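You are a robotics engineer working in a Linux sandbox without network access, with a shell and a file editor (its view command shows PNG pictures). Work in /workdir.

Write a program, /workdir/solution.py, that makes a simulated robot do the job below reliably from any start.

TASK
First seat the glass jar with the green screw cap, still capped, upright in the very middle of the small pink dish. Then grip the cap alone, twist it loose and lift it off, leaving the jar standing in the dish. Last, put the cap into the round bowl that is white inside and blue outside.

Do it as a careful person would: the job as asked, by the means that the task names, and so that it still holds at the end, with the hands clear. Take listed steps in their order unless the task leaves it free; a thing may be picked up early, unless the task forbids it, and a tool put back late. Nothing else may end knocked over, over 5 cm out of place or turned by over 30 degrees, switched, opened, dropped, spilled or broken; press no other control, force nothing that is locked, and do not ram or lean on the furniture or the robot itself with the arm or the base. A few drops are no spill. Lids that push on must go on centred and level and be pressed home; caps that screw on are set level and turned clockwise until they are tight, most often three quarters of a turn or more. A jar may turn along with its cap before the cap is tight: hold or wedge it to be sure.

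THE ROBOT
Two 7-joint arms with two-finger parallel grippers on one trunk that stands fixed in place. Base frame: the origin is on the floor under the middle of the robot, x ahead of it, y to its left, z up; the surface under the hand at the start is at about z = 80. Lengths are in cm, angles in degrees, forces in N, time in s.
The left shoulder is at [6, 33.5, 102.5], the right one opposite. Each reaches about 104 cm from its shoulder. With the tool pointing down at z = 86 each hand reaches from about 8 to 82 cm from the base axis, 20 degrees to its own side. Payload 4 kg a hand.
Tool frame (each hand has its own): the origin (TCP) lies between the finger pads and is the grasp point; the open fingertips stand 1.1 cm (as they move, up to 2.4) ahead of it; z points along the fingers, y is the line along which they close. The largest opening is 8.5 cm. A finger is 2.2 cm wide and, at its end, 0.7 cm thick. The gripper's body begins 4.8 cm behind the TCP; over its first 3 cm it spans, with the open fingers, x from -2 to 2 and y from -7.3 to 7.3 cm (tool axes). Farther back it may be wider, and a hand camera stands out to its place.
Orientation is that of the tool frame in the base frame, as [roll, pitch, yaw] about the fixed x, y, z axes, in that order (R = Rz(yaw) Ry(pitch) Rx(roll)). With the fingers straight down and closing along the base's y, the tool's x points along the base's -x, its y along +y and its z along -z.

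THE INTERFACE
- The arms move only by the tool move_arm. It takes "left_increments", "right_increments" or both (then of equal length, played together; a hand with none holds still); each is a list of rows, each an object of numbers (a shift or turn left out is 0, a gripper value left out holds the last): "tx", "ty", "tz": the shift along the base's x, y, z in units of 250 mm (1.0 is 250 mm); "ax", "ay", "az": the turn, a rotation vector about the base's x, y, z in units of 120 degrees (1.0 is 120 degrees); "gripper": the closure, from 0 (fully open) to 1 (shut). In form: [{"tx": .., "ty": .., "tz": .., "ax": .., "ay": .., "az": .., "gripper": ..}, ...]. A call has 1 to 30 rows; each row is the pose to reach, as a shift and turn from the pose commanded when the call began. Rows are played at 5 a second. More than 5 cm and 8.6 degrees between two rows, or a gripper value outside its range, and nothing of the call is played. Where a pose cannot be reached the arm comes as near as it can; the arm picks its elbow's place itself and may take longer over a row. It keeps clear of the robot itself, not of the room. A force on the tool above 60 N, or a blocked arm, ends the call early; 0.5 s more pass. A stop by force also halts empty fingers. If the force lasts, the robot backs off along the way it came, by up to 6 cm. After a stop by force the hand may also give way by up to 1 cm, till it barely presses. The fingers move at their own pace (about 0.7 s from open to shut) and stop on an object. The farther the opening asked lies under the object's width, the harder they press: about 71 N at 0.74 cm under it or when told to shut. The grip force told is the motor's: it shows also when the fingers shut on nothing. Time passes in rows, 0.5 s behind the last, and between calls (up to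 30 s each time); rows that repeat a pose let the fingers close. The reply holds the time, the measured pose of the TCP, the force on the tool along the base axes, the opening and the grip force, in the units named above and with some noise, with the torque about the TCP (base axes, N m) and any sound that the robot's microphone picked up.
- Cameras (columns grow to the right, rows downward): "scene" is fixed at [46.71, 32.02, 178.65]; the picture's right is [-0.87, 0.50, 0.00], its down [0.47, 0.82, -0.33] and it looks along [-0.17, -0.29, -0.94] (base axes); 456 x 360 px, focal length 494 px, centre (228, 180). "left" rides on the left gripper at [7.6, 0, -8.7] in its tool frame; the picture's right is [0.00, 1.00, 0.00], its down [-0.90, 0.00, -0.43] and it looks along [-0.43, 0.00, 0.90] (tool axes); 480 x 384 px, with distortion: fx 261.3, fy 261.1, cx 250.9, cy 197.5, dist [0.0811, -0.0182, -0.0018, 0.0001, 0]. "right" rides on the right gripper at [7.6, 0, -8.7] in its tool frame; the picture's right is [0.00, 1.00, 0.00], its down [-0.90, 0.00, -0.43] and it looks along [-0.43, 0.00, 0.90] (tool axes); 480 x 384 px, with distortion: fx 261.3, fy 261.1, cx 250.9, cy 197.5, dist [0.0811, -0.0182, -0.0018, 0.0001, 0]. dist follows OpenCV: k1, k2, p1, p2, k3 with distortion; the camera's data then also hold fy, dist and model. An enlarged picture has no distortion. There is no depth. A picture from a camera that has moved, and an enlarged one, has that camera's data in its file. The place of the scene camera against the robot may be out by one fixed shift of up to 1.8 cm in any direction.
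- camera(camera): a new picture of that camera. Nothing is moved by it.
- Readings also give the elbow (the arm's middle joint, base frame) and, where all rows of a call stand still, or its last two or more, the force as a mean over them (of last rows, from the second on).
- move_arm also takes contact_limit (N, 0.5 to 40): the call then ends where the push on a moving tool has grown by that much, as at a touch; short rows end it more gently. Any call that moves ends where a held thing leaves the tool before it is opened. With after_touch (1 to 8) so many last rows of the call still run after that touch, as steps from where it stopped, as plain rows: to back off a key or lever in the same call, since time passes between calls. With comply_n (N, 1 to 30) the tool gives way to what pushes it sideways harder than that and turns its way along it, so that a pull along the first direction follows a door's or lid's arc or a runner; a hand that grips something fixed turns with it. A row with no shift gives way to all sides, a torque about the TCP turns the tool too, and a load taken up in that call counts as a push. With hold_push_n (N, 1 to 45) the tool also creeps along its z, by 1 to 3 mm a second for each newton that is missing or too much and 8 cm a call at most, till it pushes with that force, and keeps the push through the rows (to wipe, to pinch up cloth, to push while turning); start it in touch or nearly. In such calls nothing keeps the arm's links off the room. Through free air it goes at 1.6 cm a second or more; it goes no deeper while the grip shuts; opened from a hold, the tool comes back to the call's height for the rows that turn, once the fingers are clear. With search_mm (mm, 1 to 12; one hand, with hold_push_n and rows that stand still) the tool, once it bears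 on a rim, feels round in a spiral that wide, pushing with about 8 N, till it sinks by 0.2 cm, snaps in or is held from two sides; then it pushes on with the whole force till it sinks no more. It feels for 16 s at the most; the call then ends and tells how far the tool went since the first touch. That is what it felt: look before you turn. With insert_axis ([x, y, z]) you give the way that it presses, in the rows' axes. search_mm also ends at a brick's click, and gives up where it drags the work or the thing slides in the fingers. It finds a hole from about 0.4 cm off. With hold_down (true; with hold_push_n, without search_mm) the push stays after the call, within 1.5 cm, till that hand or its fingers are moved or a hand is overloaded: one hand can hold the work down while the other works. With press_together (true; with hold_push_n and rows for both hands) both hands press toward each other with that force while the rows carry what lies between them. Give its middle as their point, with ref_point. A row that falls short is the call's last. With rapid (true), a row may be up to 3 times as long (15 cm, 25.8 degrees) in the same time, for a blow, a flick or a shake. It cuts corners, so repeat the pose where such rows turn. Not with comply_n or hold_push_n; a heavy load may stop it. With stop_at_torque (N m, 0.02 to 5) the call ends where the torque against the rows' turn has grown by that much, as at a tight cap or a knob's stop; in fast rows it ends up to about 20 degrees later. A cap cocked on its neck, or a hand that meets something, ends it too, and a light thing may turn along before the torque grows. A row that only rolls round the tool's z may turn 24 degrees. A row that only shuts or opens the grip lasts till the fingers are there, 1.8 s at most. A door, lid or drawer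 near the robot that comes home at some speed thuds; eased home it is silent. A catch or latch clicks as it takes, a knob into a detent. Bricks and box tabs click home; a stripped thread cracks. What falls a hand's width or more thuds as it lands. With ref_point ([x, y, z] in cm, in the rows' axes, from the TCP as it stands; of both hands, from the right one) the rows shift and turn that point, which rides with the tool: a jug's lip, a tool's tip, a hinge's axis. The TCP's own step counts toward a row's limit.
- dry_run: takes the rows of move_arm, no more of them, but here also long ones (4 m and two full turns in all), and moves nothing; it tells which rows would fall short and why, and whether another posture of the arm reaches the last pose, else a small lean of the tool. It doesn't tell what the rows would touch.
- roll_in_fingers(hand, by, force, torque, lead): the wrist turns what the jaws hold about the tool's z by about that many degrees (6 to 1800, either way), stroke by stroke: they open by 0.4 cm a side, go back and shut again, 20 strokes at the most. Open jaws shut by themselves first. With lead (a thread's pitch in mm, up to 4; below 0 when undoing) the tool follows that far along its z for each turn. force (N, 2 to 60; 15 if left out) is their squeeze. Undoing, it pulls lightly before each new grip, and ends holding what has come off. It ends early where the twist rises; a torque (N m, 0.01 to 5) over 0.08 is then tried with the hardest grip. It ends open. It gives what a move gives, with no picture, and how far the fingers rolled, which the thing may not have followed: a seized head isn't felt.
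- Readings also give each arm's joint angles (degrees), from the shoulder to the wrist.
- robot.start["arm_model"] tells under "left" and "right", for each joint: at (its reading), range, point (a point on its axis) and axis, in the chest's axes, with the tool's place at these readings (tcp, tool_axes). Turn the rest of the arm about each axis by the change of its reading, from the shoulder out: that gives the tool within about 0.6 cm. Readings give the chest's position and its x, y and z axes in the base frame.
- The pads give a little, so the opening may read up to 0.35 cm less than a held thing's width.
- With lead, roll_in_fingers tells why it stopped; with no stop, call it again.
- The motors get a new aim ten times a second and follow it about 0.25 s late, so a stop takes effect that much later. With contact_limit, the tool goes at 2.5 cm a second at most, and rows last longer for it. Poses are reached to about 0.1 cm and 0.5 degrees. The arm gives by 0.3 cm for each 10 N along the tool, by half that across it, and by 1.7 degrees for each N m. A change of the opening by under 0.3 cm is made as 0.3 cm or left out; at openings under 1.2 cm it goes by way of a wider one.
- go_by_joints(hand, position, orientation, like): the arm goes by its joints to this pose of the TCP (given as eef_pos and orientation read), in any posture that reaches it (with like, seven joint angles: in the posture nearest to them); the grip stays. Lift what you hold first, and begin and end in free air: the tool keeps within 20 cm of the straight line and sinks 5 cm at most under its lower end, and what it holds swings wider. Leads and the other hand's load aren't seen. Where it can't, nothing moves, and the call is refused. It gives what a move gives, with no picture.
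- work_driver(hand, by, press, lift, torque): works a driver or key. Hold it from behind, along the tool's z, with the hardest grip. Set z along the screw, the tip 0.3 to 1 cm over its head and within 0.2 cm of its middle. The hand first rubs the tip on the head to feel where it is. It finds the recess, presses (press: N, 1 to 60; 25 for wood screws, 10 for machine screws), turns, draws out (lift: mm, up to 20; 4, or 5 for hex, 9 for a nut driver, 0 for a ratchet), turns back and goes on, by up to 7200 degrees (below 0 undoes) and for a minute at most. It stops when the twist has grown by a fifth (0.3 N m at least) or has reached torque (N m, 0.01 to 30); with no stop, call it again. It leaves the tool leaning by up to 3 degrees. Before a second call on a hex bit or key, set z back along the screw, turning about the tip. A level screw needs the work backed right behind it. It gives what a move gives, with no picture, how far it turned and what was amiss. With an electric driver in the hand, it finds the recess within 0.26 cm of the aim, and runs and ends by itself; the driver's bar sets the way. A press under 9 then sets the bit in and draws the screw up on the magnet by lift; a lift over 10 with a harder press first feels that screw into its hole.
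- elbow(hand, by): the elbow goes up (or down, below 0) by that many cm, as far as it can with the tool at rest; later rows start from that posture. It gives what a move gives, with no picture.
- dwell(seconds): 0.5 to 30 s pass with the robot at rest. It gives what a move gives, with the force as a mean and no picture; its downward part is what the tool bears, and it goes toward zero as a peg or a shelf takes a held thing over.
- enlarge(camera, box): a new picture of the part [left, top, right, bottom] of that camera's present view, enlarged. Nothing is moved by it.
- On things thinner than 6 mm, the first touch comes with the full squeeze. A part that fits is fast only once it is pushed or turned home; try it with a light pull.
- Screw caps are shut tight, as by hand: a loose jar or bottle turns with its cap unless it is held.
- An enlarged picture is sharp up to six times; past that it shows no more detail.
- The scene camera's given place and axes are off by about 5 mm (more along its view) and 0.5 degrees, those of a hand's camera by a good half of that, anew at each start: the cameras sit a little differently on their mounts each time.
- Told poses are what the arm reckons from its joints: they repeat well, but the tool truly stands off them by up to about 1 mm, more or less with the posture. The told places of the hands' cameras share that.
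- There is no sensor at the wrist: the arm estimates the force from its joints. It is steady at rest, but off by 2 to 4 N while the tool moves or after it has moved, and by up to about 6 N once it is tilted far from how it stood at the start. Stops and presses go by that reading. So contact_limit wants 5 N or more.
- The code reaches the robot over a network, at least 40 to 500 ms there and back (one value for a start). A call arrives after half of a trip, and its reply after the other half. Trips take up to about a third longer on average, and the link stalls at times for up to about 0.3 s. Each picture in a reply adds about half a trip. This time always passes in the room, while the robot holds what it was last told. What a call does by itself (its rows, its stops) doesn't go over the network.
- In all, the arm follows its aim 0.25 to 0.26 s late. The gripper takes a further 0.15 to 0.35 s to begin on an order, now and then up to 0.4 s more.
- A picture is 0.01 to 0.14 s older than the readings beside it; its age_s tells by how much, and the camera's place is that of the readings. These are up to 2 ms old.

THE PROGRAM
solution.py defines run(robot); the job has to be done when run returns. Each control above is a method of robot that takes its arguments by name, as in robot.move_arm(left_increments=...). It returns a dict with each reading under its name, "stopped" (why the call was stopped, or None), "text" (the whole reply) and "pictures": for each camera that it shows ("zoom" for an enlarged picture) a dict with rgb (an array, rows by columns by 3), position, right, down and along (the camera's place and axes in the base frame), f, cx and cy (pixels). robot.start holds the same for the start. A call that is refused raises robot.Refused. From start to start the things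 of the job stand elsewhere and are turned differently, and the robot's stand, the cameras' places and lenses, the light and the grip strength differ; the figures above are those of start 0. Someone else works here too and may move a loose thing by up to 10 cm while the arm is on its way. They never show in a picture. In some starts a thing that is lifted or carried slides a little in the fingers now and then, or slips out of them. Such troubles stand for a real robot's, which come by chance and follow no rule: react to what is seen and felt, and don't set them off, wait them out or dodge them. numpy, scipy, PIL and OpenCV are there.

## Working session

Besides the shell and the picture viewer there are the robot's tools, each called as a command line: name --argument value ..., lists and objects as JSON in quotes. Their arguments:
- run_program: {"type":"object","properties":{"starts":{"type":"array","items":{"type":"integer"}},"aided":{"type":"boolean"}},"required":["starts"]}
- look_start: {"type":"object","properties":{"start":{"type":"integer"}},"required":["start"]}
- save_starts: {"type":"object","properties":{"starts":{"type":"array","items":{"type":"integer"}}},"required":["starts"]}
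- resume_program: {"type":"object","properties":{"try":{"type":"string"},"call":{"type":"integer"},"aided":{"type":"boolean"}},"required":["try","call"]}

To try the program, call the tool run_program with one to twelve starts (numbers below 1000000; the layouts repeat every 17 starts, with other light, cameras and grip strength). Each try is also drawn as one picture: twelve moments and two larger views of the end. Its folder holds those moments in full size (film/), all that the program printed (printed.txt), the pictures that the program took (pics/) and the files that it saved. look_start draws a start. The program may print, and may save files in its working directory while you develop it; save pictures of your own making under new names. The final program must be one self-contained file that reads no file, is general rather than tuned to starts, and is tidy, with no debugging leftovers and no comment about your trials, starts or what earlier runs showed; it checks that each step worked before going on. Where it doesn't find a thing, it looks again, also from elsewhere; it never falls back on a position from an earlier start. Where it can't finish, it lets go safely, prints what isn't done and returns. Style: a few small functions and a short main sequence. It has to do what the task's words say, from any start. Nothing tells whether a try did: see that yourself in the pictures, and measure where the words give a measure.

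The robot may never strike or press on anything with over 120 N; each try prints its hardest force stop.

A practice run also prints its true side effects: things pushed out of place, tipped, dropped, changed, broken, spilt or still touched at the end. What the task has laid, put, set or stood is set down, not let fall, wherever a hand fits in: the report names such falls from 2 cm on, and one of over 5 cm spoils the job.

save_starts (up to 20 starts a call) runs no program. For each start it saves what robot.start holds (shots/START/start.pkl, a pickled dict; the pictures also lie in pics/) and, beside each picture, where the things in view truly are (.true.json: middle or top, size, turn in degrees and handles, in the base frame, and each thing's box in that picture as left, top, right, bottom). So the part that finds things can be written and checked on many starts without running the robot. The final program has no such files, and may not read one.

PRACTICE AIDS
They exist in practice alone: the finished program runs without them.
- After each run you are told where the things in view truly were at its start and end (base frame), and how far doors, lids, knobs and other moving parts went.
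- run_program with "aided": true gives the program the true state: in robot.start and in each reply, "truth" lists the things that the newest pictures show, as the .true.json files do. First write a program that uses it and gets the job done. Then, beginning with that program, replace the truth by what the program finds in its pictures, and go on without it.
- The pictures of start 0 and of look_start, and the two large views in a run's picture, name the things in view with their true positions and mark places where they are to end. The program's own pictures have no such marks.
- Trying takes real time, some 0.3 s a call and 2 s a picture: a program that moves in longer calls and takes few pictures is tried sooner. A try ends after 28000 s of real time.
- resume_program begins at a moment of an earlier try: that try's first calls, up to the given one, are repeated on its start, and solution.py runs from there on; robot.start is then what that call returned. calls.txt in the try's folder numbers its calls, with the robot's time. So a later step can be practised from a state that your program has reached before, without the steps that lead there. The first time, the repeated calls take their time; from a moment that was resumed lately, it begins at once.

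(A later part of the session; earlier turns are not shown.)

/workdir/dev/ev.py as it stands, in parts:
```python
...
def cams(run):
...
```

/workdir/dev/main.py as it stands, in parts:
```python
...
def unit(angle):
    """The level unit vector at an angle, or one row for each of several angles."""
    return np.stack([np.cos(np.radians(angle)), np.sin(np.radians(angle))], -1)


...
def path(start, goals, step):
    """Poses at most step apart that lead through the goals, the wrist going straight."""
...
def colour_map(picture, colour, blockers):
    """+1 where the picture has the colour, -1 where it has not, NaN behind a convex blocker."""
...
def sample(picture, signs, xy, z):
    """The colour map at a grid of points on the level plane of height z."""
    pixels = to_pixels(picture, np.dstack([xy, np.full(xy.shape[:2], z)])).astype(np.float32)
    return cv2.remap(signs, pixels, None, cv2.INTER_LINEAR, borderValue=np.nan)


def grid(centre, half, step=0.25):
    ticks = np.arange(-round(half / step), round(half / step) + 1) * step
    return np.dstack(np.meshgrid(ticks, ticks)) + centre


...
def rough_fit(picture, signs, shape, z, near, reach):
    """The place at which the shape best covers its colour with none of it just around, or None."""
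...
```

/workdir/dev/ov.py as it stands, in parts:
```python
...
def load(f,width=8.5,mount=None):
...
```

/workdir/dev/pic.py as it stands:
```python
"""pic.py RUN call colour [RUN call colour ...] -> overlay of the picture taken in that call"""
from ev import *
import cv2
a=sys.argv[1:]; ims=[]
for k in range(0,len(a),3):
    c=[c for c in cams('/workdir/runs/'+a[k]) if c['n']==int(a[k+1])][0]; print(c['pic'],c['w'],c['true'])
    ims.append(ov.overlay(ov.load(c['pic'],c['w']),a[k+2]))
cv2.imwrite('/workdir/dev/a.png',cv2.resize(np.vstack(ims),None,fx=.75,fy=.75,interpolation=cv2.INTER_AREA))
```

run_program --starts '[2,7,10,12,13]' --aided true

```text
start 2: the program ran to its end; ended at 542 s after 282 calls; force stops 0; side effects: mint jar tipped; picture: runs/023_start2/film.png
truly, at the start (base frame, cm): mint jar middle [39.6, 5.2, 85.4], turned 11.0 degrees; jewellery dish top [44.1, 21.9, 80.3], turned -17.0 degrees; lid middle [39.6, 5.2, 90.4], turned 11.0 degrees; cereal bowl top [60.6, -12.2, 80.8], turned 107.0 degrees; jewellery dish middle [44.1, 21.9, 80.9], turned -17.0 degrees; calculator minus key middle [42.3, 32.9, 82.4], slid to -0.0 (shut 0.0, open 0.2); calculator plus key middle [39.1, 32.9, 82.4], slid to -0.0 (shut 0.0, open 0.2); arcade game left button middle [43.5, -32.0, 88.2], slid to -0.0 (shut 0.0, open 0.3); calculator times key middle [45.5, 32.9, 82.4], slid to -0.0 (shut 0.0, open 0.2); calculator divide key middle [48.7, 32.9, 82.4], slid to -0.0 (shut 0.0, open 0.2); calculator three key middle [42.3, 36.3, 82.4], slid to -0.0 (shut 0.0, open 0.2); calculator equals key middle [39.1, 36.3, 82.4], slid to -0.0 (shut 0.0, open 0.2); cereal bowl middle [60.6, -12.2, 83.4], turned 107.0 degrees; calculator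 six key middle [45.5, 36.3, 82.4], slid to -0.0 (shut 0.0, open 0.2); calculator nine key middle [48.7, 36.3, 82.4], slid to -0.0 (shut 0.0, open 0.2); calculator two key middle [42.3, 39.7, 82.4], slid to -0.0 (shut 0.0, open 0.2)
truly, at the end (base frame, cm): mint jar middle [47.0, 24.1, 84.9], turned -5.0 degrees; lid middle [48.3, 28.8, 85.8], turned -5.0 degrees; cereal bowl top [60.6, -12.2, 80.8], turned 107.0 degrees; calculator divide key middle [48.7, 32.9, 82.4], slid to -0.0 (shut 0.0, open 0.2); calculator nine key middle [48.7, 36.3, 82.4], slid to -0.0 (shut 0.0, open 0.2); calculator times key middle [45.5, 32.9, 82.4], slid to -0.0 (shut 0.0, open 0.2); calculator six key middle [45.5, 36.3, 82.4], slid to -0.0 (shut 0.0, open 0.2); calculator eight key middle [48.7, 39.7, 82.4], slid to -0.0 (shut 0.0, open 0.2); calculator five key middle [45.5, 39.7, 82.4], slid to -0.0 (shut 0.0, open 0.2); calculator minus key middle [42.3, 32.9, 82.4], slid to -0.0 (shut 0.0, open 0.2); calculator middle [47.0, 38.0, 81.1], turned -90.0 degrees; calculator three key middle [42.3, 36.3, 82.4], slid to -0.0 (shut 0.0, open 0.2); calculator seven key middle [48.7, 43.1, 82.4], slid to -0.0 (shut 0.0, open 0.2); calculator two key middle [42.3, 39.7, 82.4], slid to -0.0 (shut 0.0, open 0.2); calculator four key middle [45.5, 43.1, 82.4], slid to -0.0 (shut 0.0, open 0.2); calculator plus key middle [39.1, 32.9, 82.4], slid to -0.0 (shut 0.0, open 0.2)
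truly, parts that move: calculator minus key slides from 0 (shut) to 2 (open) mm: -0 at the start, -0 to -0 on the way, -0 at the end; calculator plus key slides from 0 (shut) to 2 (open) mm: -0 at the start, -0 to -0 on the way, -0 at the end; arcade game left button slides from 0 (shut) to 3 (open) mm: -0 at the start, -0 to -0 on the way, -0 at the end; calculator times key slides from 0 (shut) to 2 (open) mm: -0 at the start, -0 to -0 on the way, -0 at the end; calculator divide key slides from 0 (shut) to 2 (open) mm: -0 at the start, -0 to -0 on the way, -0 at the end; calculator three key slides from 0 (shut) to 2 (open) mm: -0 at the start, -0 to -0 on the way, -0 at the end; calculator equals key slides from 0 (shut) to 2 (open) mm: -0 at the start, -0 to -0 on the way, -0 at the end; calculator six key slides from 0 (shut) to 2 (open) mm: -0 at the start, -0 to -0 on the way, -0 at the end
STAGED drop at 3.5 jar [47.0, 24.1, 84.9] y-5.0 t79 | lid [48.3, 28.8, 85.8] y-5.0 t79 | dish [44.7, 23.4, 80.9] y-16.0 t0
Trying again: staged
Trying again: the fallen jar is not where it was expected
Trying again: the fallen jar is not where it was expected
Trying again: the fallen jar is not where it was expected
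Trying again: the fallen jar is not where it was expected
Trying again: the fallen jar is not where it was expected
Trying again: the fallen jar is not where it was expected
Trying again: the fallen jar is not where it was expected
Trying again: the fallen jar is not where it was expected
Trying again: the fallen jar is not where it was expected
Trying again: the fallen jar is not where it was expected
Not done: the fallen jar is not where it was expected

start 7: the program ran to its end; ended at 610 s after 287 calls; force stops 0; side effects: mint jar tipped; picture: runs/023_start7/film.png
truly, at the start (base frame, cm): mint jar middle [25.7, -12.1, 85.4], turned 116.0 degrees; jewellery dish top [38.8, 16.9, 80.3], turned -47.0 degrees; lid middle [25.7, -12.1, 90.4], turned 116.0 degrees; cereal bowl top [45.6, -11.0, 80.8], turned -117.0 degrees; arcade game left button middle [33.5, -32.0, 88.2], slid to -0.0 (shut 0.0, open 0.3); arcade game right button middle [33.5, -36.5, 88.2], slid to -0.0 (shut 0.0, open 0.3); cereal bowl middle [45.6, -11.0, 83.4], turned -117.0 degrees; arcade game middle [42.5, -42.0, 101.3], turned -90.0 degrees; jewellery dish middle [38.8, 16.9, 80.9], turned -47.0 degrees; arcade game start button middle [33.5, -44.0, 88.2], slid to -0.0 (shut 0.0, open 0.3); arcade game fire button middle [33.5, -51.5, 88.2], slid to -0.0 (shut 0.0, open 0.3); calculator divide key middle [38.7, 32.9, 82.4], slid to -0.0 (shut 0.0, open 0.2); calculator times key middle [35.5, 32.9, 82.4], slid to -0.0 (shut 0.0, open 0.2); calculator minus key middle [32.3, 32.9, 82.4], slid to -0.0 (shut 0.0, open 0.2); calculator nine key middle [38.7, 36.3, 82.4], slid to -0.0 (shut 0.0, open 0.2); calculator plus key middle [29.1, 32.9, 82.4],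 slid to -0.0 (shut 0.0, open 0.2)
truly, at the end (base frame, cm): jewellery dish top [39.6, 17.7, 80.3], turned -53.0 degrees; lid middle [61.0, 26.1, 83.6], turned -178.0 degrees; cereal bowl top [45.6, -11.0, 80.8], turned -117.0 degrees; arcade game middle [42.5, -42.0, 101.3], turned -90.0 degrees; arcade game right button middle [33.5, -36.5, 88.2], slid to -0.0 (shut 0.0, open 0.3); arcade game left button middle [33.5, -32.0, 88.2], slid to -0.0 (shut 0.0, open 0.3); calculator divide key middle [38.8, 33.0, 82.4], slid to -0.0 (shut 0.0, open 0.2); arcade game start button middle [33.5, -44.0, 88.2], slid to -0.0 (shut 0.0, open 0.3); jewellery dish middle [39.6, 17.7, 80.9], turned -53.0 degrees; arcade game fire button middle [33.5, -51.5, 88.2], slid to -0.0 (shut 0.0, open 0.3); calculator eight key middle [38.7, 39.8, 82.4], slid to -0.0 (shut 0.0, open 0.2); calculator middle [37.0, 38.1, 81.1], turned -89.0 degrees; calculator seven key middle [38.6, 43.2, 82.4], slid to -0.0 (shut 0.0, open 0.2); calculator five key middle [35.5, 39.8, 82.4], slid to -0.0 (shut 0.0, open 0.2); arcade game switch middle [27.0, -52.0, 83.7], turned to -0.0 degrees (shut 0.0, open 50.0); calculator four key middle [35.4, 43.2, 82.4], slid to -0.0 (shut 0.0, open 0.2)
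truly, parts that move: arcade game left button slides from 0 (shut) to 3 (open) mm: -0 at the start, -0 to -0 on the way, -0 at the end; arcade game right button slides from 0 (shut) to 3 (open) mm: -0 at the start, -0 to -0 on the way, -0 at the end; arcade game start button slides from 0 (shut) to 3 (open) mm: -0 at the start, -0 to -0 on the way, -0 at the end; arcade game fire button slides from 0 (shut) to 3 (open) mm: -0 at the start, -0 to -0 on the way, -0 at the end; calculator divide key slides from 0 (shut) to 2 (open) mm: -0 at the start, -0 to -0 on the way, -0 at the end; calculator times key slides from 0 (shut) to 2 (open) mm: -0 at the start, -0 to -0 on the way, -0 at the end; calculator minus key slides from 0 (shut) to 2 (open) mm: -0 at the start, -0 to -0 on the way, -0 at the end; calculator nine key slides from 0 (shut) to 2 (open) mm: -0 at the start, -0 to -0 on the way, -0 at the end
STAGED drop at 3.5 jar [61.2, 21.1, 83.6] y-178.0 t90 | lid [61.0, 26.1, 83.6] y-178.0 t90 | dish [39.6, 17.7, 80.9] y-53.0 t0 | bowl [45.6, -11.0, 83.4] y-117.0 t0
Trying again: staged
Trying again: stopped in row 10 (left hand): the force on the tool changed by as much as was asked; the commanded pose now lies on the row's line, as far along as the tool got
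Trying again: stopped in row 10 (left hand): the force on the tool changed by as much as was asked; the commanded pose now lies on the row's line, as far along as the tool got
Trying again: stopped in row 10 (left hand): the force on the tool changed by as much as was asked; the commanded pose now lies on the row's line, as far along as the tool got
Trying again: stopped in row 10 (left hand): the force on the tool changed by as much as was asked; the commanded pose now lies on the row's line, as far along as the tool got
Trying again: stopped in row 10 (left hand): the force on the tool changed by as much as was asked; the commanded pose now lies on the row's line, as far along as the tool got
Trying again: stopped in row 10 (left hand): the force on the tool changed by as much as was asked; the commanded pose now lies on the row's line, as far along as the tool got
Trying again: stopped in row 10 (left hand): the force on the tool changed by as much as was asked; the commanded pose now lies on the row's line, as far along as the tool got
Trying again: stopped in row 10 (left hand): the force on the tool changed by as much as was asked; the commanded pose now lies on the row's line, as far along as the tool got
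Trying again: stopped in row 10 (left hand): the force on the tool changed by as much as was asked; the commanded pose now lies on the row's line, as far along as the tool got
Trying again: stopped in row 10 (left hand): the force on the tool changed by as much as was asked; the commanded pose now lies on the row's line, as far along as the tool got
Not done: stopped in row 10 (left hand): the force on the tool changed by as much as was asked; the commanded pose now lies on the row's line, as far along as the tool got

start 10: the program ran to its end; ended at 280 s after 186 calls; force stops 0; side effects: none; picture: runs/023_start10/film.png
truly, at the start (base frame, cm): mint jar middle [49.2, 0.2, 85.4], turned 129.0 degrees; jewellery dish top [32.8, 21.0, 80.3], turned -94.0 degrees; lid middle [49.2, 0.2, 90.4], turned 129.0 degrees; cereal bowl top [57.4, -15.3, 80.8], turned 9.0 degrees; jewellery dish middle [32.8, 21.0, 80.9], turned -94.0 degrees; calculator divide key middle [43.7, 32.9, 82.4], slid to -0.0 (shut 0.0, open 0.2); calculator times key middle [40.5, 32.9, 82.4], slid to -0.0 (shut 0.0, open 0.2); calculator minus key middle [37.3, 32.9, 82.4], slid to -0.0 (shut 0.0, open 0.2); calculator plus key middle [34.1, 32.9, 82.4], slid to -0.0 (shut 0.0, open 0.2); arcade game left button middle [38.5, -32.0, 88.2], slid to -0.0 (shut 0.0, open 0.3); calculator nine key middle [43.7, 36.3, 82.4], slid to -0.0 (shut 0.0, open 0.2); calculator six key middle [40.5, 36.3, 82.4], slid to -0.0 (shut 0.0, open 0.2); arcade game middle [47.5, -42.0, 101.3], turned -90.0 degrees; calculator three key middle [37.3, 36.3, 82.4], slid to -0.0 (shut 0.0, open 0.2); calculator equals key middle [34.1, 36.3, 82.4], slid to -0.0 (shut 0.0, open 0.2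); calculator middle [42.0, 38.0, 81.1], turned -90.0 degrees
truly, at the end (base frame, cm): mint jar middle [35.4, 21.6, 85.8], turned -44.0 degrees; lid middle [35.4, 21.6, 90.8], turned -44.0 degrees; cereal bowl top [57.4, -15.3, 80.8], turned 9.0 degrees; arcade game right button middle [38.5, -36.5, 88.2], slid to -0.0 (shut 0.0, open 0.3); arcade game left button middle [38.5, -32.0, 88.2], slid to -0.0 (shut 0.0, open 0.3); arcade game start button middle [38.5, -44.0, 88.2], slid to -0.0 (shut 0.0, open 0.3); arcade game middle [47.5, -42.0, 101.3], turned -90.0 degrees; arcade game fire button middle [38.5, -51.5, 88.2], slid to -0.0 (shut 0.0, open 0.3); jewellery dish middle [35.4, 21.4, 80.9], turned -92.0 degrees; arcade game switch middle [32.0, -52.0, 83.7], turned to -0.0 degrees (shut 0.0, open 50.0); calculator plus key middle [34.1, 32.9, 82.4], slid to -0.0 (shut 0.0, open 0.2); calculator minus key middle [37.3, 32.9, 82.4], slid to -0.0 (shut 0.0, open 0.2); calculator times key middle [40.5, 32.9, 82.4], slid to -0.0 (shut 0.0, open 0.2); calculator divide key middle [43.7, 32.9, 82.4], slid to -0.0 (shut 0.0, open 0.2); calculator equals key middle [34.1, 36.3, 82.4], slid to -0.0 (shut 0.0, open 0.2); calculator three key middle [37.3, 36.3, 82.4], slid to -0.0 (shut 0.0, open 0.2)
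truly, parts that move: calculator divide key slides from 0 (shut) to 2 (open) mm: -0 at the start, -0 to -0 on the way, -0 at the end; calculator times key slides from 0 (shut) to 2 (open) mm: -0 at the start, -0 to -0 on the way, -0 at the end; calculator minus key slides from 0 (shut) to 2 (open) mm: -0 at the start, -0 to -0 on the way, -0 at the end; calculator plus key slides from 0 (shut) to 2 (open) mm: -0 at the start, -0 to -0 on the way, -0 at the end; arcade game left button slides from 0 (shut) to 3 (open) mm: -0 at the start, -0 to -0 on the way, -0 at the end; calculator nine key slides from 0 (shut) to 2 (open) mm: -0 at the start, -0 to -0 on the way, -0 at the end; calculator six key slides from 0 (shut) to 2 (open) mm: -0 at the start, -0 to -0 on the way, -0 at the end; calculator three key slides from 0 (shut) to 2 (open) mm: -0 at the start, -0 to -0 on the way, -0 at the end
STAGED drop at 3.5 jar [35.6, 21.0, 86.3] y-135.0 t18 | lid [34.1, 21.1, 91.1] y-135.0 t18 | dish [35.5, 21.4, 80.9] y-92.0 t0
Trying again: staged
Trying again: the dish is not where it was expected
Trying again: the dish is not where it was expected
Trying again: the dish is not where it was expected
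Trying again: the dish is not where it was expected
Trying again: the dish is not where it was expected
Trying again: the dish is not where it was expected
Trying again: the dish is not where it was expected
Trying again: the jar does not go down into the dish
SEATED jar [35.4, 21.6, 85.8] y-44.0 t0 | lid [35.4, 21.6, 90.8] y-44.0 t0 | dish [35.4, 21.4, 80.9] y-92.0 t0 | bowl [57.4, -15.3, 83.4] y9.0 t0

start 12: the program ran to its end; ended at 113 s after 69 calls; force stops 0; side effects: none; picture: runs/023_start12/film.png
truly, at the start (base frame, cm): mint jar middle [29.7, 8.8, 85.4], turned -75.0 degrees; jewellery dish top [49.5, 28.3, 80.3], turned -85.0 degrees; lid middle [29.7, 8.8, 90.4], turned -75.0 degrees; cereal bowl top [45.0, -0.8, 80.8], turned 176.0 degrees; calculator nine key middle [38.7, 41.3, 82.4], slid to -0.0 (shut 0.0, open 0.2); cereal bowl middle [45.0, -0.8, 83.4], turned 176.0 degrees; calculator divide key middle [38.7, 37.9, 82.4], slid to -0.0 (shut 0.0, open 0.2); calculator eight key middle [38.7, 44.7, 82.4], slid to -0.0 (shut 0.0, open 0.2); calculator seven key middle [38.7, 48.1, 82.4], slid to -0.0 (shut 0.0, open 0.2); calculator six key middle [35.5, 41.3, 82.4], slid to -0.0 (shut 0.0, open 0.2); calculator times key middle [35.5, 37.9, 82.4], slid to -0.0 (shut 0.0, open 0.2); calculator five key middle [35.5, 44.7, 82.4], slid to -0.0 (shut 0.0, open 0.2); calculator middle [37.0, 43.0, 81.1], turned -90.0 degrees; calculator four key middle [35.5, 48.1, 82.4], slid to -0.0 (shut 0.0, open 0.2); arcade game left button middle [33.5, -27.0, 88.2], slid to -0.0 (shut 0.0, open 0.3); calculator three key middle [32.3, 41.3, 82.4], slid to -0.0 (shut 0.0, open 0.2)
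truly, at the end (base frame, cm): mint jar middle [49.5, 28.3, 85.8], turned 18.0 degrees; jewellery dish top [49.5, 28.3, 80.3], turned -85.0 degrees; lid middle [49.5, 28.3, 90.8], turned 18.0 degrees; cereal bowl top [45.0, -0.8, 80.8], turned 176.0 degrees; arcade game middle [42.5, -37.0, 101.3], turned -90.0 degrees; arcade game start button middle [33.5, -39.0, 88.2], slid to -0.0 (shut 0.0, open 0.3); arcade game right button middle [33.5, -31.5, 88.2], slid to -0.0 (shut 0.0, open 0.3); arcade game fire button middle [33.5, -46.5, 88.2], slid to -0.0 (shut 0.0, open 0.3); arcade game left button middle [33.5, -27.0, 88.2], slid to -0.0 (shut 0.0, open 0.3); cereal bowl middle [45.0, -0.8, 83.4], turned 176.0 degrees; arcade game switch middle [27.0, -47.0, 83.7], turned to -0.0 degrees (shut 0.0, open 50.0); jewellery dish middle [49.5, 28.3, 80.9], turned -85.0 degrees; calculator plus key middle [29.1, 37.9, 82.4], slid to -0.0 (shut 0.0, open 0.2); calculator minus key middle [32.3, 37.9, 82.4], slid to -0.0 (shut 0.0, open 0.2); calculator times key middle [35.5, 37.9, 82.4], slid to -0.0 (shut 0.0, open 0.2)
truly, parts that move: calculator nine key slides from 0 (shut) to 2 (open) mm: -0 at the start, -0 to -0 on the way, -0 at the end; calculator divide key slides from 0 (shut) to 2 (open) mm: -0 at the start, -0 to -0 on the way, -0 at the end; calculator eight key slides from 0 (shut) to 2 (open) mm: -0 at the start, -0 to -0 on the way, -0 at the end; calculator seven key slides from 0 (shut) to 2 (open) mm: -0 at the start, -0 to -0 on the way, -0 at the end; calculator six key slides from 0 (shut) to 2 (open) mm: -0 at the start, -0 to -0 on the way, -0 at the end; calculator times key slides from 0 (shut) to 2 (open) mm: -0 at the start, -0 to -0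 on the way, -0 at the end; calculator five key slides from 0 (shut) to 2 (open) mm: -0 at the start, -0 to -0 on the way, -0 at the end; calculator four key slides from 0 (shut) to 2 (open) mm: -0 at the start, -0 to -0 on the way, -0 at the end
Trying again: stopped in row 4 (left hand): the held thing left the tool; the commanded pose is now the measured one
SEATED jar [49.5, 28.3, 85.8] y18.0 t0 | lid [49.5, 28.3, 90.8] y18.0 t0 | bowl [45.0, -0.8, 83.4] y176.0 t0 | dish [49.5, 28.3, 80.9] y-85.0 t0

start 13: the program ran to its end; ended at 223 s after 134 calls; force stops 0; side effects: none; picture: runs/023_start13/film.png
truly, at the start (base frame, cm): mint jar middle [30.8, -6.6, 85.4], turned 113.0 degrees; jewellery dish top [56.1, 9.8, 80.3], turned -160.0 degrees; lid middle [30.8, -6.6, 90.4], turned 113.0 degrees; cereal bowl top [48.7, -6.8, 80.8], turned -99.0 degrees; arcade game middle [47.5, -42.0, 101.3], turned -90.0 degrees; arcade game left button middle [38.5, -32.0, 88.2], slid to -0.0 (shut 0.0, open 0.3); arcade game right button middle [38.5, -36.5, 88.2], slid to -0.0 (shut 0.0, open 0.3); jewellery dish middle [56.1, 9.8, 80.9], turned -160.0 degrees; arcade game start button middle [38.5, -44.0, 88.2], slid to -0.0 (shut 0.0, open 0.3); cereal bowl middle [48.7, -6.8, 83.4], turned -99.0 degrees; calculator divide key middle [43.7, 32.9, 82.4], slid to -0.0 (shut 0.0, open 0.2); calculator times key middle [40.5, 32.9, 82.4], slid to -0.0 (shut 0.0, open 0.2); calculator minus key middle [37.3, 32.9, 82.4], slid to -0.0 (shut 0.0, open 0.2); calculator plus key middle [34.1, 32.9, 82.4], slid to -0.0 (shut 0.0, open 0.2); calculator nine key middle [43.7, 36.3, 82.4], slid to -0.0 (shut 0.0, open 0.2); calculator six key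 middle [40.5, 36.3, 82.4], slid to -0.0 (shut 0.0, open 0.2)
truly, at the end (base frame, cm): mint jar middle [55.5, 9.3, 86.2], turned 137.0 degrees; lid middle [55.1, 10.1, 91.1], turned 137.0 degrees; cereal bowl top [48.7, -6.8, 80.8], turned -99.0 degrees; jewellery dish middle [56.2, 8.9, 80.9], turned -161.0 degrees; cereal bowl middle [48.7, -6.8, 83.4], turned -99.0 degrees; arcade game right button middle [38.5, -36.5, 88.2], slid to -0.0 (shut 0.0, open 0.3); arcade game left button middle [38.5, -32.0, 88.2], slid to -0.0 (shut 0.0, open 0.3); arcade game start button middle [38.5, -44.0, 88.2], slid to -0.0 (shut 0.0, open 0.3); arcade game middle [47.5, -42.0, 101.3], turned -90.0 degrees; arcade game fire button middle [38.5, -51.5, 88.2], slid to -0.0 (shut 0.0, open 0.3); calculator divide key middle [43.7, 32.9, 82.4], slid to -0.0 (shut 0.0, open 0.2); calculator times key middle [40.5, 32.9, 82.4], slid to -0.0 (shut 0.0, open 0.2); arcade game switch middle [32.0, -52.0, 83.7], turned to -0.0 degrees (shut 0.0, open 50.0); calculator nine key middle [43.7, 36.3, 82.4], slid to -0.0 (shut 0.0, open 0.2); calculator minus key middle [37.3, 32.9, 82.4], slid to -0.0 (shut 0.0, open 0.2); calculator six key middle [40.5, 36.3, 82.4], slid to -0.0 (shut 0.0, open 0.2)
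truly, parts that move: arcade game left button slides from 0 (shut) to 3 (open) mm: -0 at the start, -0 to -0 on the way, -0 at the end; arcade game right button slides from 0 (shut) to 3 (open) mm: -0 at the start, -0 to -0 on the way, -0 at the end; arcade game start button slides from 0 (shut) to 3 (open) mm: -0 at the start, -0 to -0 on the way, -0 at the end; calculator divide key slides from 0 (shut) to 2 (open) mm: -0 at the start, -0 to -0 on the way, -0 at the end; calculator times key slides from 0 (shut) to 2 (open) mm: -0 at the start, -0 to -0 on the way, -0 at the end; calculator minus key slides from 0 (shut) to 2 (open) mm: -0 at the start, -0 to -0 on the way, -0 at the end; calculator plus key slides from 0 (shut) to 2 (open) mm: -0 at the start, -0 to -0 on the way, -0 at the end; calculator nine key slides from 0 (shut) to 2 (open) mm: -0 at the start, -0 to -0 on the way, -0 at the end
STAGED drop at 1.0 jar [55.5, 9.3, 86.2] y137.0 t11 | lid [55.1, 10.1, 91.1] y137.0 t11 | dish [56.2, 8.9, 80.9] y-161.0 t0 | bowl [48.7, -6.8, 83.4] y-99.0 t0
Trying again: staged
Trying again: the dish is not where it was expected
Trying again: the dish is not where it was expected
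Trying again: the dish is not where it was expected
Trying again: the dish is not where it was expected
Trying again: the dish is not where it was expected
Trying again: the dish is not where it was expected
Trying again: the dish is not where it was expected
Trying again: the dish is not where it was expected
Trying again: the dish is not where it was expected
Trying again: the dish is not where it was expected
Not done: the dish is not where it was expected
```

```bash
cd /workdir; sed -n '/^STAND_UP/,+22p' runs/023_start2/log.txt | head -24 | cut -c1-200 | sed 's/ q \[.*e \[[^]]*\]//'; echo; sed -n '/^STAND_UP/,+22p' runs/023_start7/log.txt | head -16 | cut -c1-230 | sed 's/ e \[[^]]*\]//'; sed -n '/^LOWER_INTO/,$p' runs/023_start10/log.txt | head -34 | cut -c1-150 | sed 's/ q \[.*e \[[^]]*\]//'
```

```text
STAND_UP left [39.56  5.18 91.1  -0.  ]
SEARCH left fallen jar 83.8
  #63 cam left TRUE jar [47.0, 24.1, 84.9] y-5.0 t79 | lid [48.3, 28.8, 85.8] y-5.0 t79
     find fallen jar 83.8 -> [ 51.5   32.75  83.8  258.  ]
  #64 move l 15 t 102.7 [30.01, 5.1, 112.01] [-180.0, 0.1, -101.8] F [1.9, 0.6, -0.4] Tz 0.07 w 8.51  
  #65 move l 10 t 117.9 [51.51, 32.76, 103.03] [-180.0, 0.0, -102.0] F [0.6, -1.7, 0.9] Tz -0.04 w 8.51  
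  #66 cam left TRUE jar [47.0, 24.1, 84.9] y-5.0 t79 | lid [48.3, 28.8, 85.8] y-5.0 t79
     find fallen jar 83.8 -> None
!! SETBACK in stand_up the fallen jar is not where it was expected
!! SETBACK in seat_jar the fallen jar is not where it was expected
SEAT_JAR left
SET_ASIDE left
  #67 move l 1 t 119.0 [51.49, 32.72, 103.05] [-179.9, 0.0, -102.0] F [0.5, -1.6, 0.9] Tz -0.04 w 8.51  
  #68 move l 20 t 123.7 [30.02, 4.93, 111.94] [179.6, 0.0, 179.6] F [1.6, 0.1, -1.5] Tz 0.02 w 8.51  
SEARCH left cap 91.1
  #69 cam left TRUE jar [47.0, 24.1, 84.9] y-5.0 t79 | lid [48.3, 28.8, 85.8] y-5.0 t79 | dish [44.7, 23.4, 80.9] y-16.0 t0
     find cap 91.1 -> None
  #70 cam scene TRUE jar [47.0, 24.1, 84.9] y-5.0 t79 | lid [48.3, 28.8, 85.8] y-5.0 t79 | dish [44.7, 23.4, 80.9] y-16.0 t0
     find cap 91.1 -> None
  #71 move l 1 t 125.2 [30.06, 5.08, 112.0] [-179.9, -0.2, -179.7] F [0.7, 0.3, -1.3] Tz 0.14 w 8.51  
  #72 cam left TRUE jar [47.0, 24.1, 84.9] y-5.0 t79 | lid [48.3, 28.8, 85.8] y-5.0 t79 | dish [44.7, 23.4, 80.9] y-16.0 t0
     find cap 91.1 -> None
  #73 move l 4 t 126.9 [41.87, -5.08, 111.98] [-179.9, -0.3, -179.9] F [0.5, -0.4, -0.5] Tz 0.16 w 8.51  
STAND_UP left [39.56  5.18 91.1  -0.  ]

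STAND_UP left [ 25.84 -12.08  91.1   -0.  ]
SEARCH left fallen jar 83.8
  #65 cam left TRUE jar [61.2, 21.1, 83.6] y-178.0 t90 | lid [61.0, 26.1, 83.6] y-178.0 t90 | bowl [45.6, -11.0, 83.4] y-117.0 t0 | dish [39.6, 17.7, 80.9] y-53.0 t0
     find fallen jar 83.8 -> None
  #66 cam scene TRUE jar [61.2, 21.1, 83.6] y-178.0 t90 | lid [61.0, 26.1, 83.6] y-178.0 t90 | bowl [45.6, -11.0, 83.4] y-117.0 t0 | dish [39.6, 17.7, 80.9] y-53.0 t0
     find fallen jar 83.8 -> [ 60.25  27.5   83.8  276.  ]
  #67 move l 17 t 121.7 [29.97, 4.96, 112.01] [179.7, -0.1, -83.8] F [-2.1, 1.1, 0.1] Tz -0.09 w 8.53 q [26, 9, -28, 84, 4, 88, 30]  
  #68 move l 10 t 137.2 [57.62, 25.74, 103.88] [-178.9, -0.1, -84.7] F [-6.5, 1.0, 1.4] Tz 0.07 w 8.53 q [-1, 30, -16, 69, 8, 81, 71] stopped in row 10 (left hand): the force on the tool changed by as much as was a
!! SETBACK in stand_up stopped in row 10 (left hand): the force on the tool changed by as much as was asked; the commanded pose now lies on the row's line, as far along as the tool got
!! SETBACK in seat_jar stopped in row 10 (left hand): the force on the tool changed by as much as was asked; the commanded pose now lies on the row's line, as far along as the tool got
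SEAT_JAR left
SET_ASIDE left
  #69 move l 1 t 138.2 [57.57, 25.65, 103.91] [-179.2, 0.0, -84.1] F [-6.2, 0.1, 1.8] Tz 0.01 w 8.53 q [-1, 30, -16, 68, 8, 82, 70]  
  #70 move l 20 t 143.1 [32.57, 6.87, 111.15] [179.7, 0.0, -171.6] F [-0.5, 1.7, -1.1] Tz -0.05 w 8.53 q [11, 12, -42, 84, 8, 87, 119]  
  #71 move l 2 t 145.0 [30.05, 4.95, 111.9] [179.7, -0.1, -179.8] F [-0.8, 1.3, -0.2] Tz -0.01 w 8.53 q [14, 12, -45, 84, 8, 88, 122]  
SEARCH left cap 91.1
LOWER_INTO_DISH left [ 35.59  21.73  90.94 -91.4   90.  ] [35.53 21.27 81.8  88.  ]
  #134 move l 2 t 205.4 [35.57, 21.73, 92.94] [-179.9, 0.1, -91.4] F [0.5, -0.2, -0.7] Tz 0.08 w 6.08  
  #135 move l 9 t 207.1 [35.5, 21.69, 91.86] [-180.0, 0.1, -91.4] F [0.0, 0.2, -0.1] Tz 0.12 w 6.08 sto
  #136 move l 2 t 208.1 [35.48, 21.75, 92.91] [179.9, -0.2, -91.5] F [-0.6, -0.7, -3.1] Tz 0.01 w 6.08 
  #137 move l 9 t 209.6 [35.47, 21.73, 91.87] [179.9, -0.2, -91.5] F [0.2, 1.5, -0.1] Tz 0.01 w 6.08 st
  #138 move l 2 t 210.6 [35.76, 21.72, 92.99] [179.9, -0.2, -91.5] F [0.1, 0.1, -3.2] Tz 0.04 w 6.08  
  #139 move l 9 t 211.9 [35.73, 21.76, 92.27] [-179.7, 0.0, -91.5] F [-1.0, 0.6, -1.1] Tz 0.02 w 6.08 s
  #140 move l 1 t 212.7 [35.57, 21.7, 92.98] [179.5, 0.1, -91.5] F [0.5, -0.2, -3.0] Tz 0.0 w 6.08  
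  #141 move l 9 t 214.3 [35.59, 21.71, 91.86] [-179.8, -0.1, -91.5] F [-0.2, 0.6, -1.1] Tz 0.09 w 6.08 
  #142 move l 2 t 215.3 [35.38, 21.74, 92.99] [-179.7, -0.1, -91.5] F [0.7, 0.4, -3.3] Tz -0.1 w 6.08  
  #143 move l 9 t 217.0 [35.37, 21.73, 91.85] [180.0, 0.2, -91.5] F [-1.1, 0.3, -0.9] Tz -0.09 w 6.08 s
  #144 move l 2 t 217.9 [35.81, 21.75, 93.01] [179.9, 0.1, -91.0] F [-0.3, -0.2, -2.3] Tz -0.07 w 6.08 
  #145 move l 9 t 219.2 [35.81, 21.73, 92.41] [179.9, 0.1, -91.0] F [0.6, 0.2, -1.7] Tz -0.03 w 6.08 st
  #146 move l 2 t 220.1 [35.19, 21.75, 92.93] [-179.8, -0.3, -91.5] F [1.3, -0.7, -1.7] Tz -0.04 w 6.08
  #147 move l 9 t 221.7 [35.23, 21.73, 91.86] [-179.9, -0.3, -91.5] F [1.0, -0.3, 0.8] Tz 0.0 w 6.08 st
  #148 move l 2 t 222.7 [35.98, 21.75, 92.99] [179.8, 0.0, -91.5] F [-0.6, -0.4, -2.6] Tz 0.0 w 6.08  
  #149 move l 9 t 223.8 [36.0, 21.68, 92.55] [179.8, 0.0, -91.5] F [-0.3, 0.4, -0.6] Tz -0.01 w 6.08 st
!! SETBACK in lower_into_dish the jar does not go down into the dish
!! SETBACK in seat_jar the jar does not go down into the dish
SEAT_JAR left
SET_ASIDE left
CARRY left [  49.25    0.15   94.7  -180.     90.  ] [ 56.69 -15.26  86.8   -0.  ]
  #150 move l 3 t 225.0 [35.96, 21.71, 94.7] [-179.8, 0.2, -91.5] F [-0.2, -0.2, -2.6] Tz -0.05 w 6.08  
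  #151 move l 20 t 229.6 [42.24, 11.71, 94.73] [-179.8, -0.1, -159.3] F [-0.8, 1.7, -1.7] Tz -0.02 w 6.08 q [14, 23, -22, 99, 9, 60, 120] e [22, 30, 1
  #152 move l 6 t 231.3 [43.96, 8.69, 94.63] [179.8, 0.2, 179.6] F [-1.0, 1.5, -2.7] Tz 0.0 w 6.08  
  #153 move l 3 t 232.5 [49.25, 0.03, 94.74] [179.9, -0.2, -179.8] F [-0.3, 0.7, -2.1] Tz 0.02 w 6.08
  #154 move l 20 t 235.5 [49.25, 0.1, 91.43] [-179.9, -0.1, -179.8] F [-1.0, 0.3, 0.2] Tz 0.04 w 6.08
  #155 move l 1 t 236.7 [49.25, 0.09, 91.45] [-179.9, -0.1, -179.8] F [-0.9, 0.7, 2.8] Tz 0.06 w 7.25
  #156 move l 6 t 238.4 [49.18, 0.12, 102.97] [-179.9, -0.1, -179.8] F [0.0, 0.2, 1.1] Tz -0.01 w 7.25 q [24, 36, -25, 63, 14, 84, 133] e [28, 24, 137
  #157 move l 1 t 239.6 [49.17, 0.13, 102.98] [-179.9, -0.1, -179.8] F [-0.2, 0.2, 1.4] Tz 0.01 w 8.52 q [24, 36, -25, 63, 14, 84, 133] e [28, 24, 137
  #158 move l 6 t 241.5 [30.0, 5.01, 111.99] [-179.9, 0.0, -179.8] F [0.3, -0.5, 1.4] Tz 0.01 w 8.52  
SEARCH left cap 91.1
  #159 cam left TRUE jar [52.1, -0.1, 85.4] y-134.0 t0 | lid [52.1, -0.1, 90.4] y-134.0 t0 | dish [35.6, 21.4, 80.9] y-92.0 t0
     find cap 91.1 -> [52.25 -0.17 91.1  -0.  ]
```

```bash
cd /workdir; python3 dev/pic.py 023_start2 66 green 023_start2 66 mint; python3 - <<'E'
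import sys; sys.path.insert(0,'/workdir/dev')
from ev import *
c=[c for c in cams('/workdir/runs/023_start2') if c['n']==66][0]; p=ov.load(c['pic'])
print(p['position']); s=M.colour_map(p,'green',[])
f=M.rough_fit(p,s,M.CAP_ON_EDGE,83.8,np.array([51.5,32.75]),12); print(f)
m=M.colour_map(p,'mint',[])
if f is not None: print([np.mean(M.sample(p,m,M.grid(f[:2]+7*M.unit(f[3]+y),4.5),83.8)>0) for y in (0,180)])
E
```

```text
/workdir/runs/023_start2/pics/081_left.png 8.51 {'jar': array([47. , 24.1, 84.9]), 'lid': array([48.3, 28.8, 85.8])}
/workdir/runs/023_start2/pics/081_left.png 8.51 {'jar': array([47. , 24.1, 84.9]), 'lid': array([48.3, 28.8, 85.8])}
[ 49.93  25.26 111.65]
[48.  28.  83.8 72. ]
[np.float64(0.002191380569758948), np.float64(0.0)]
```

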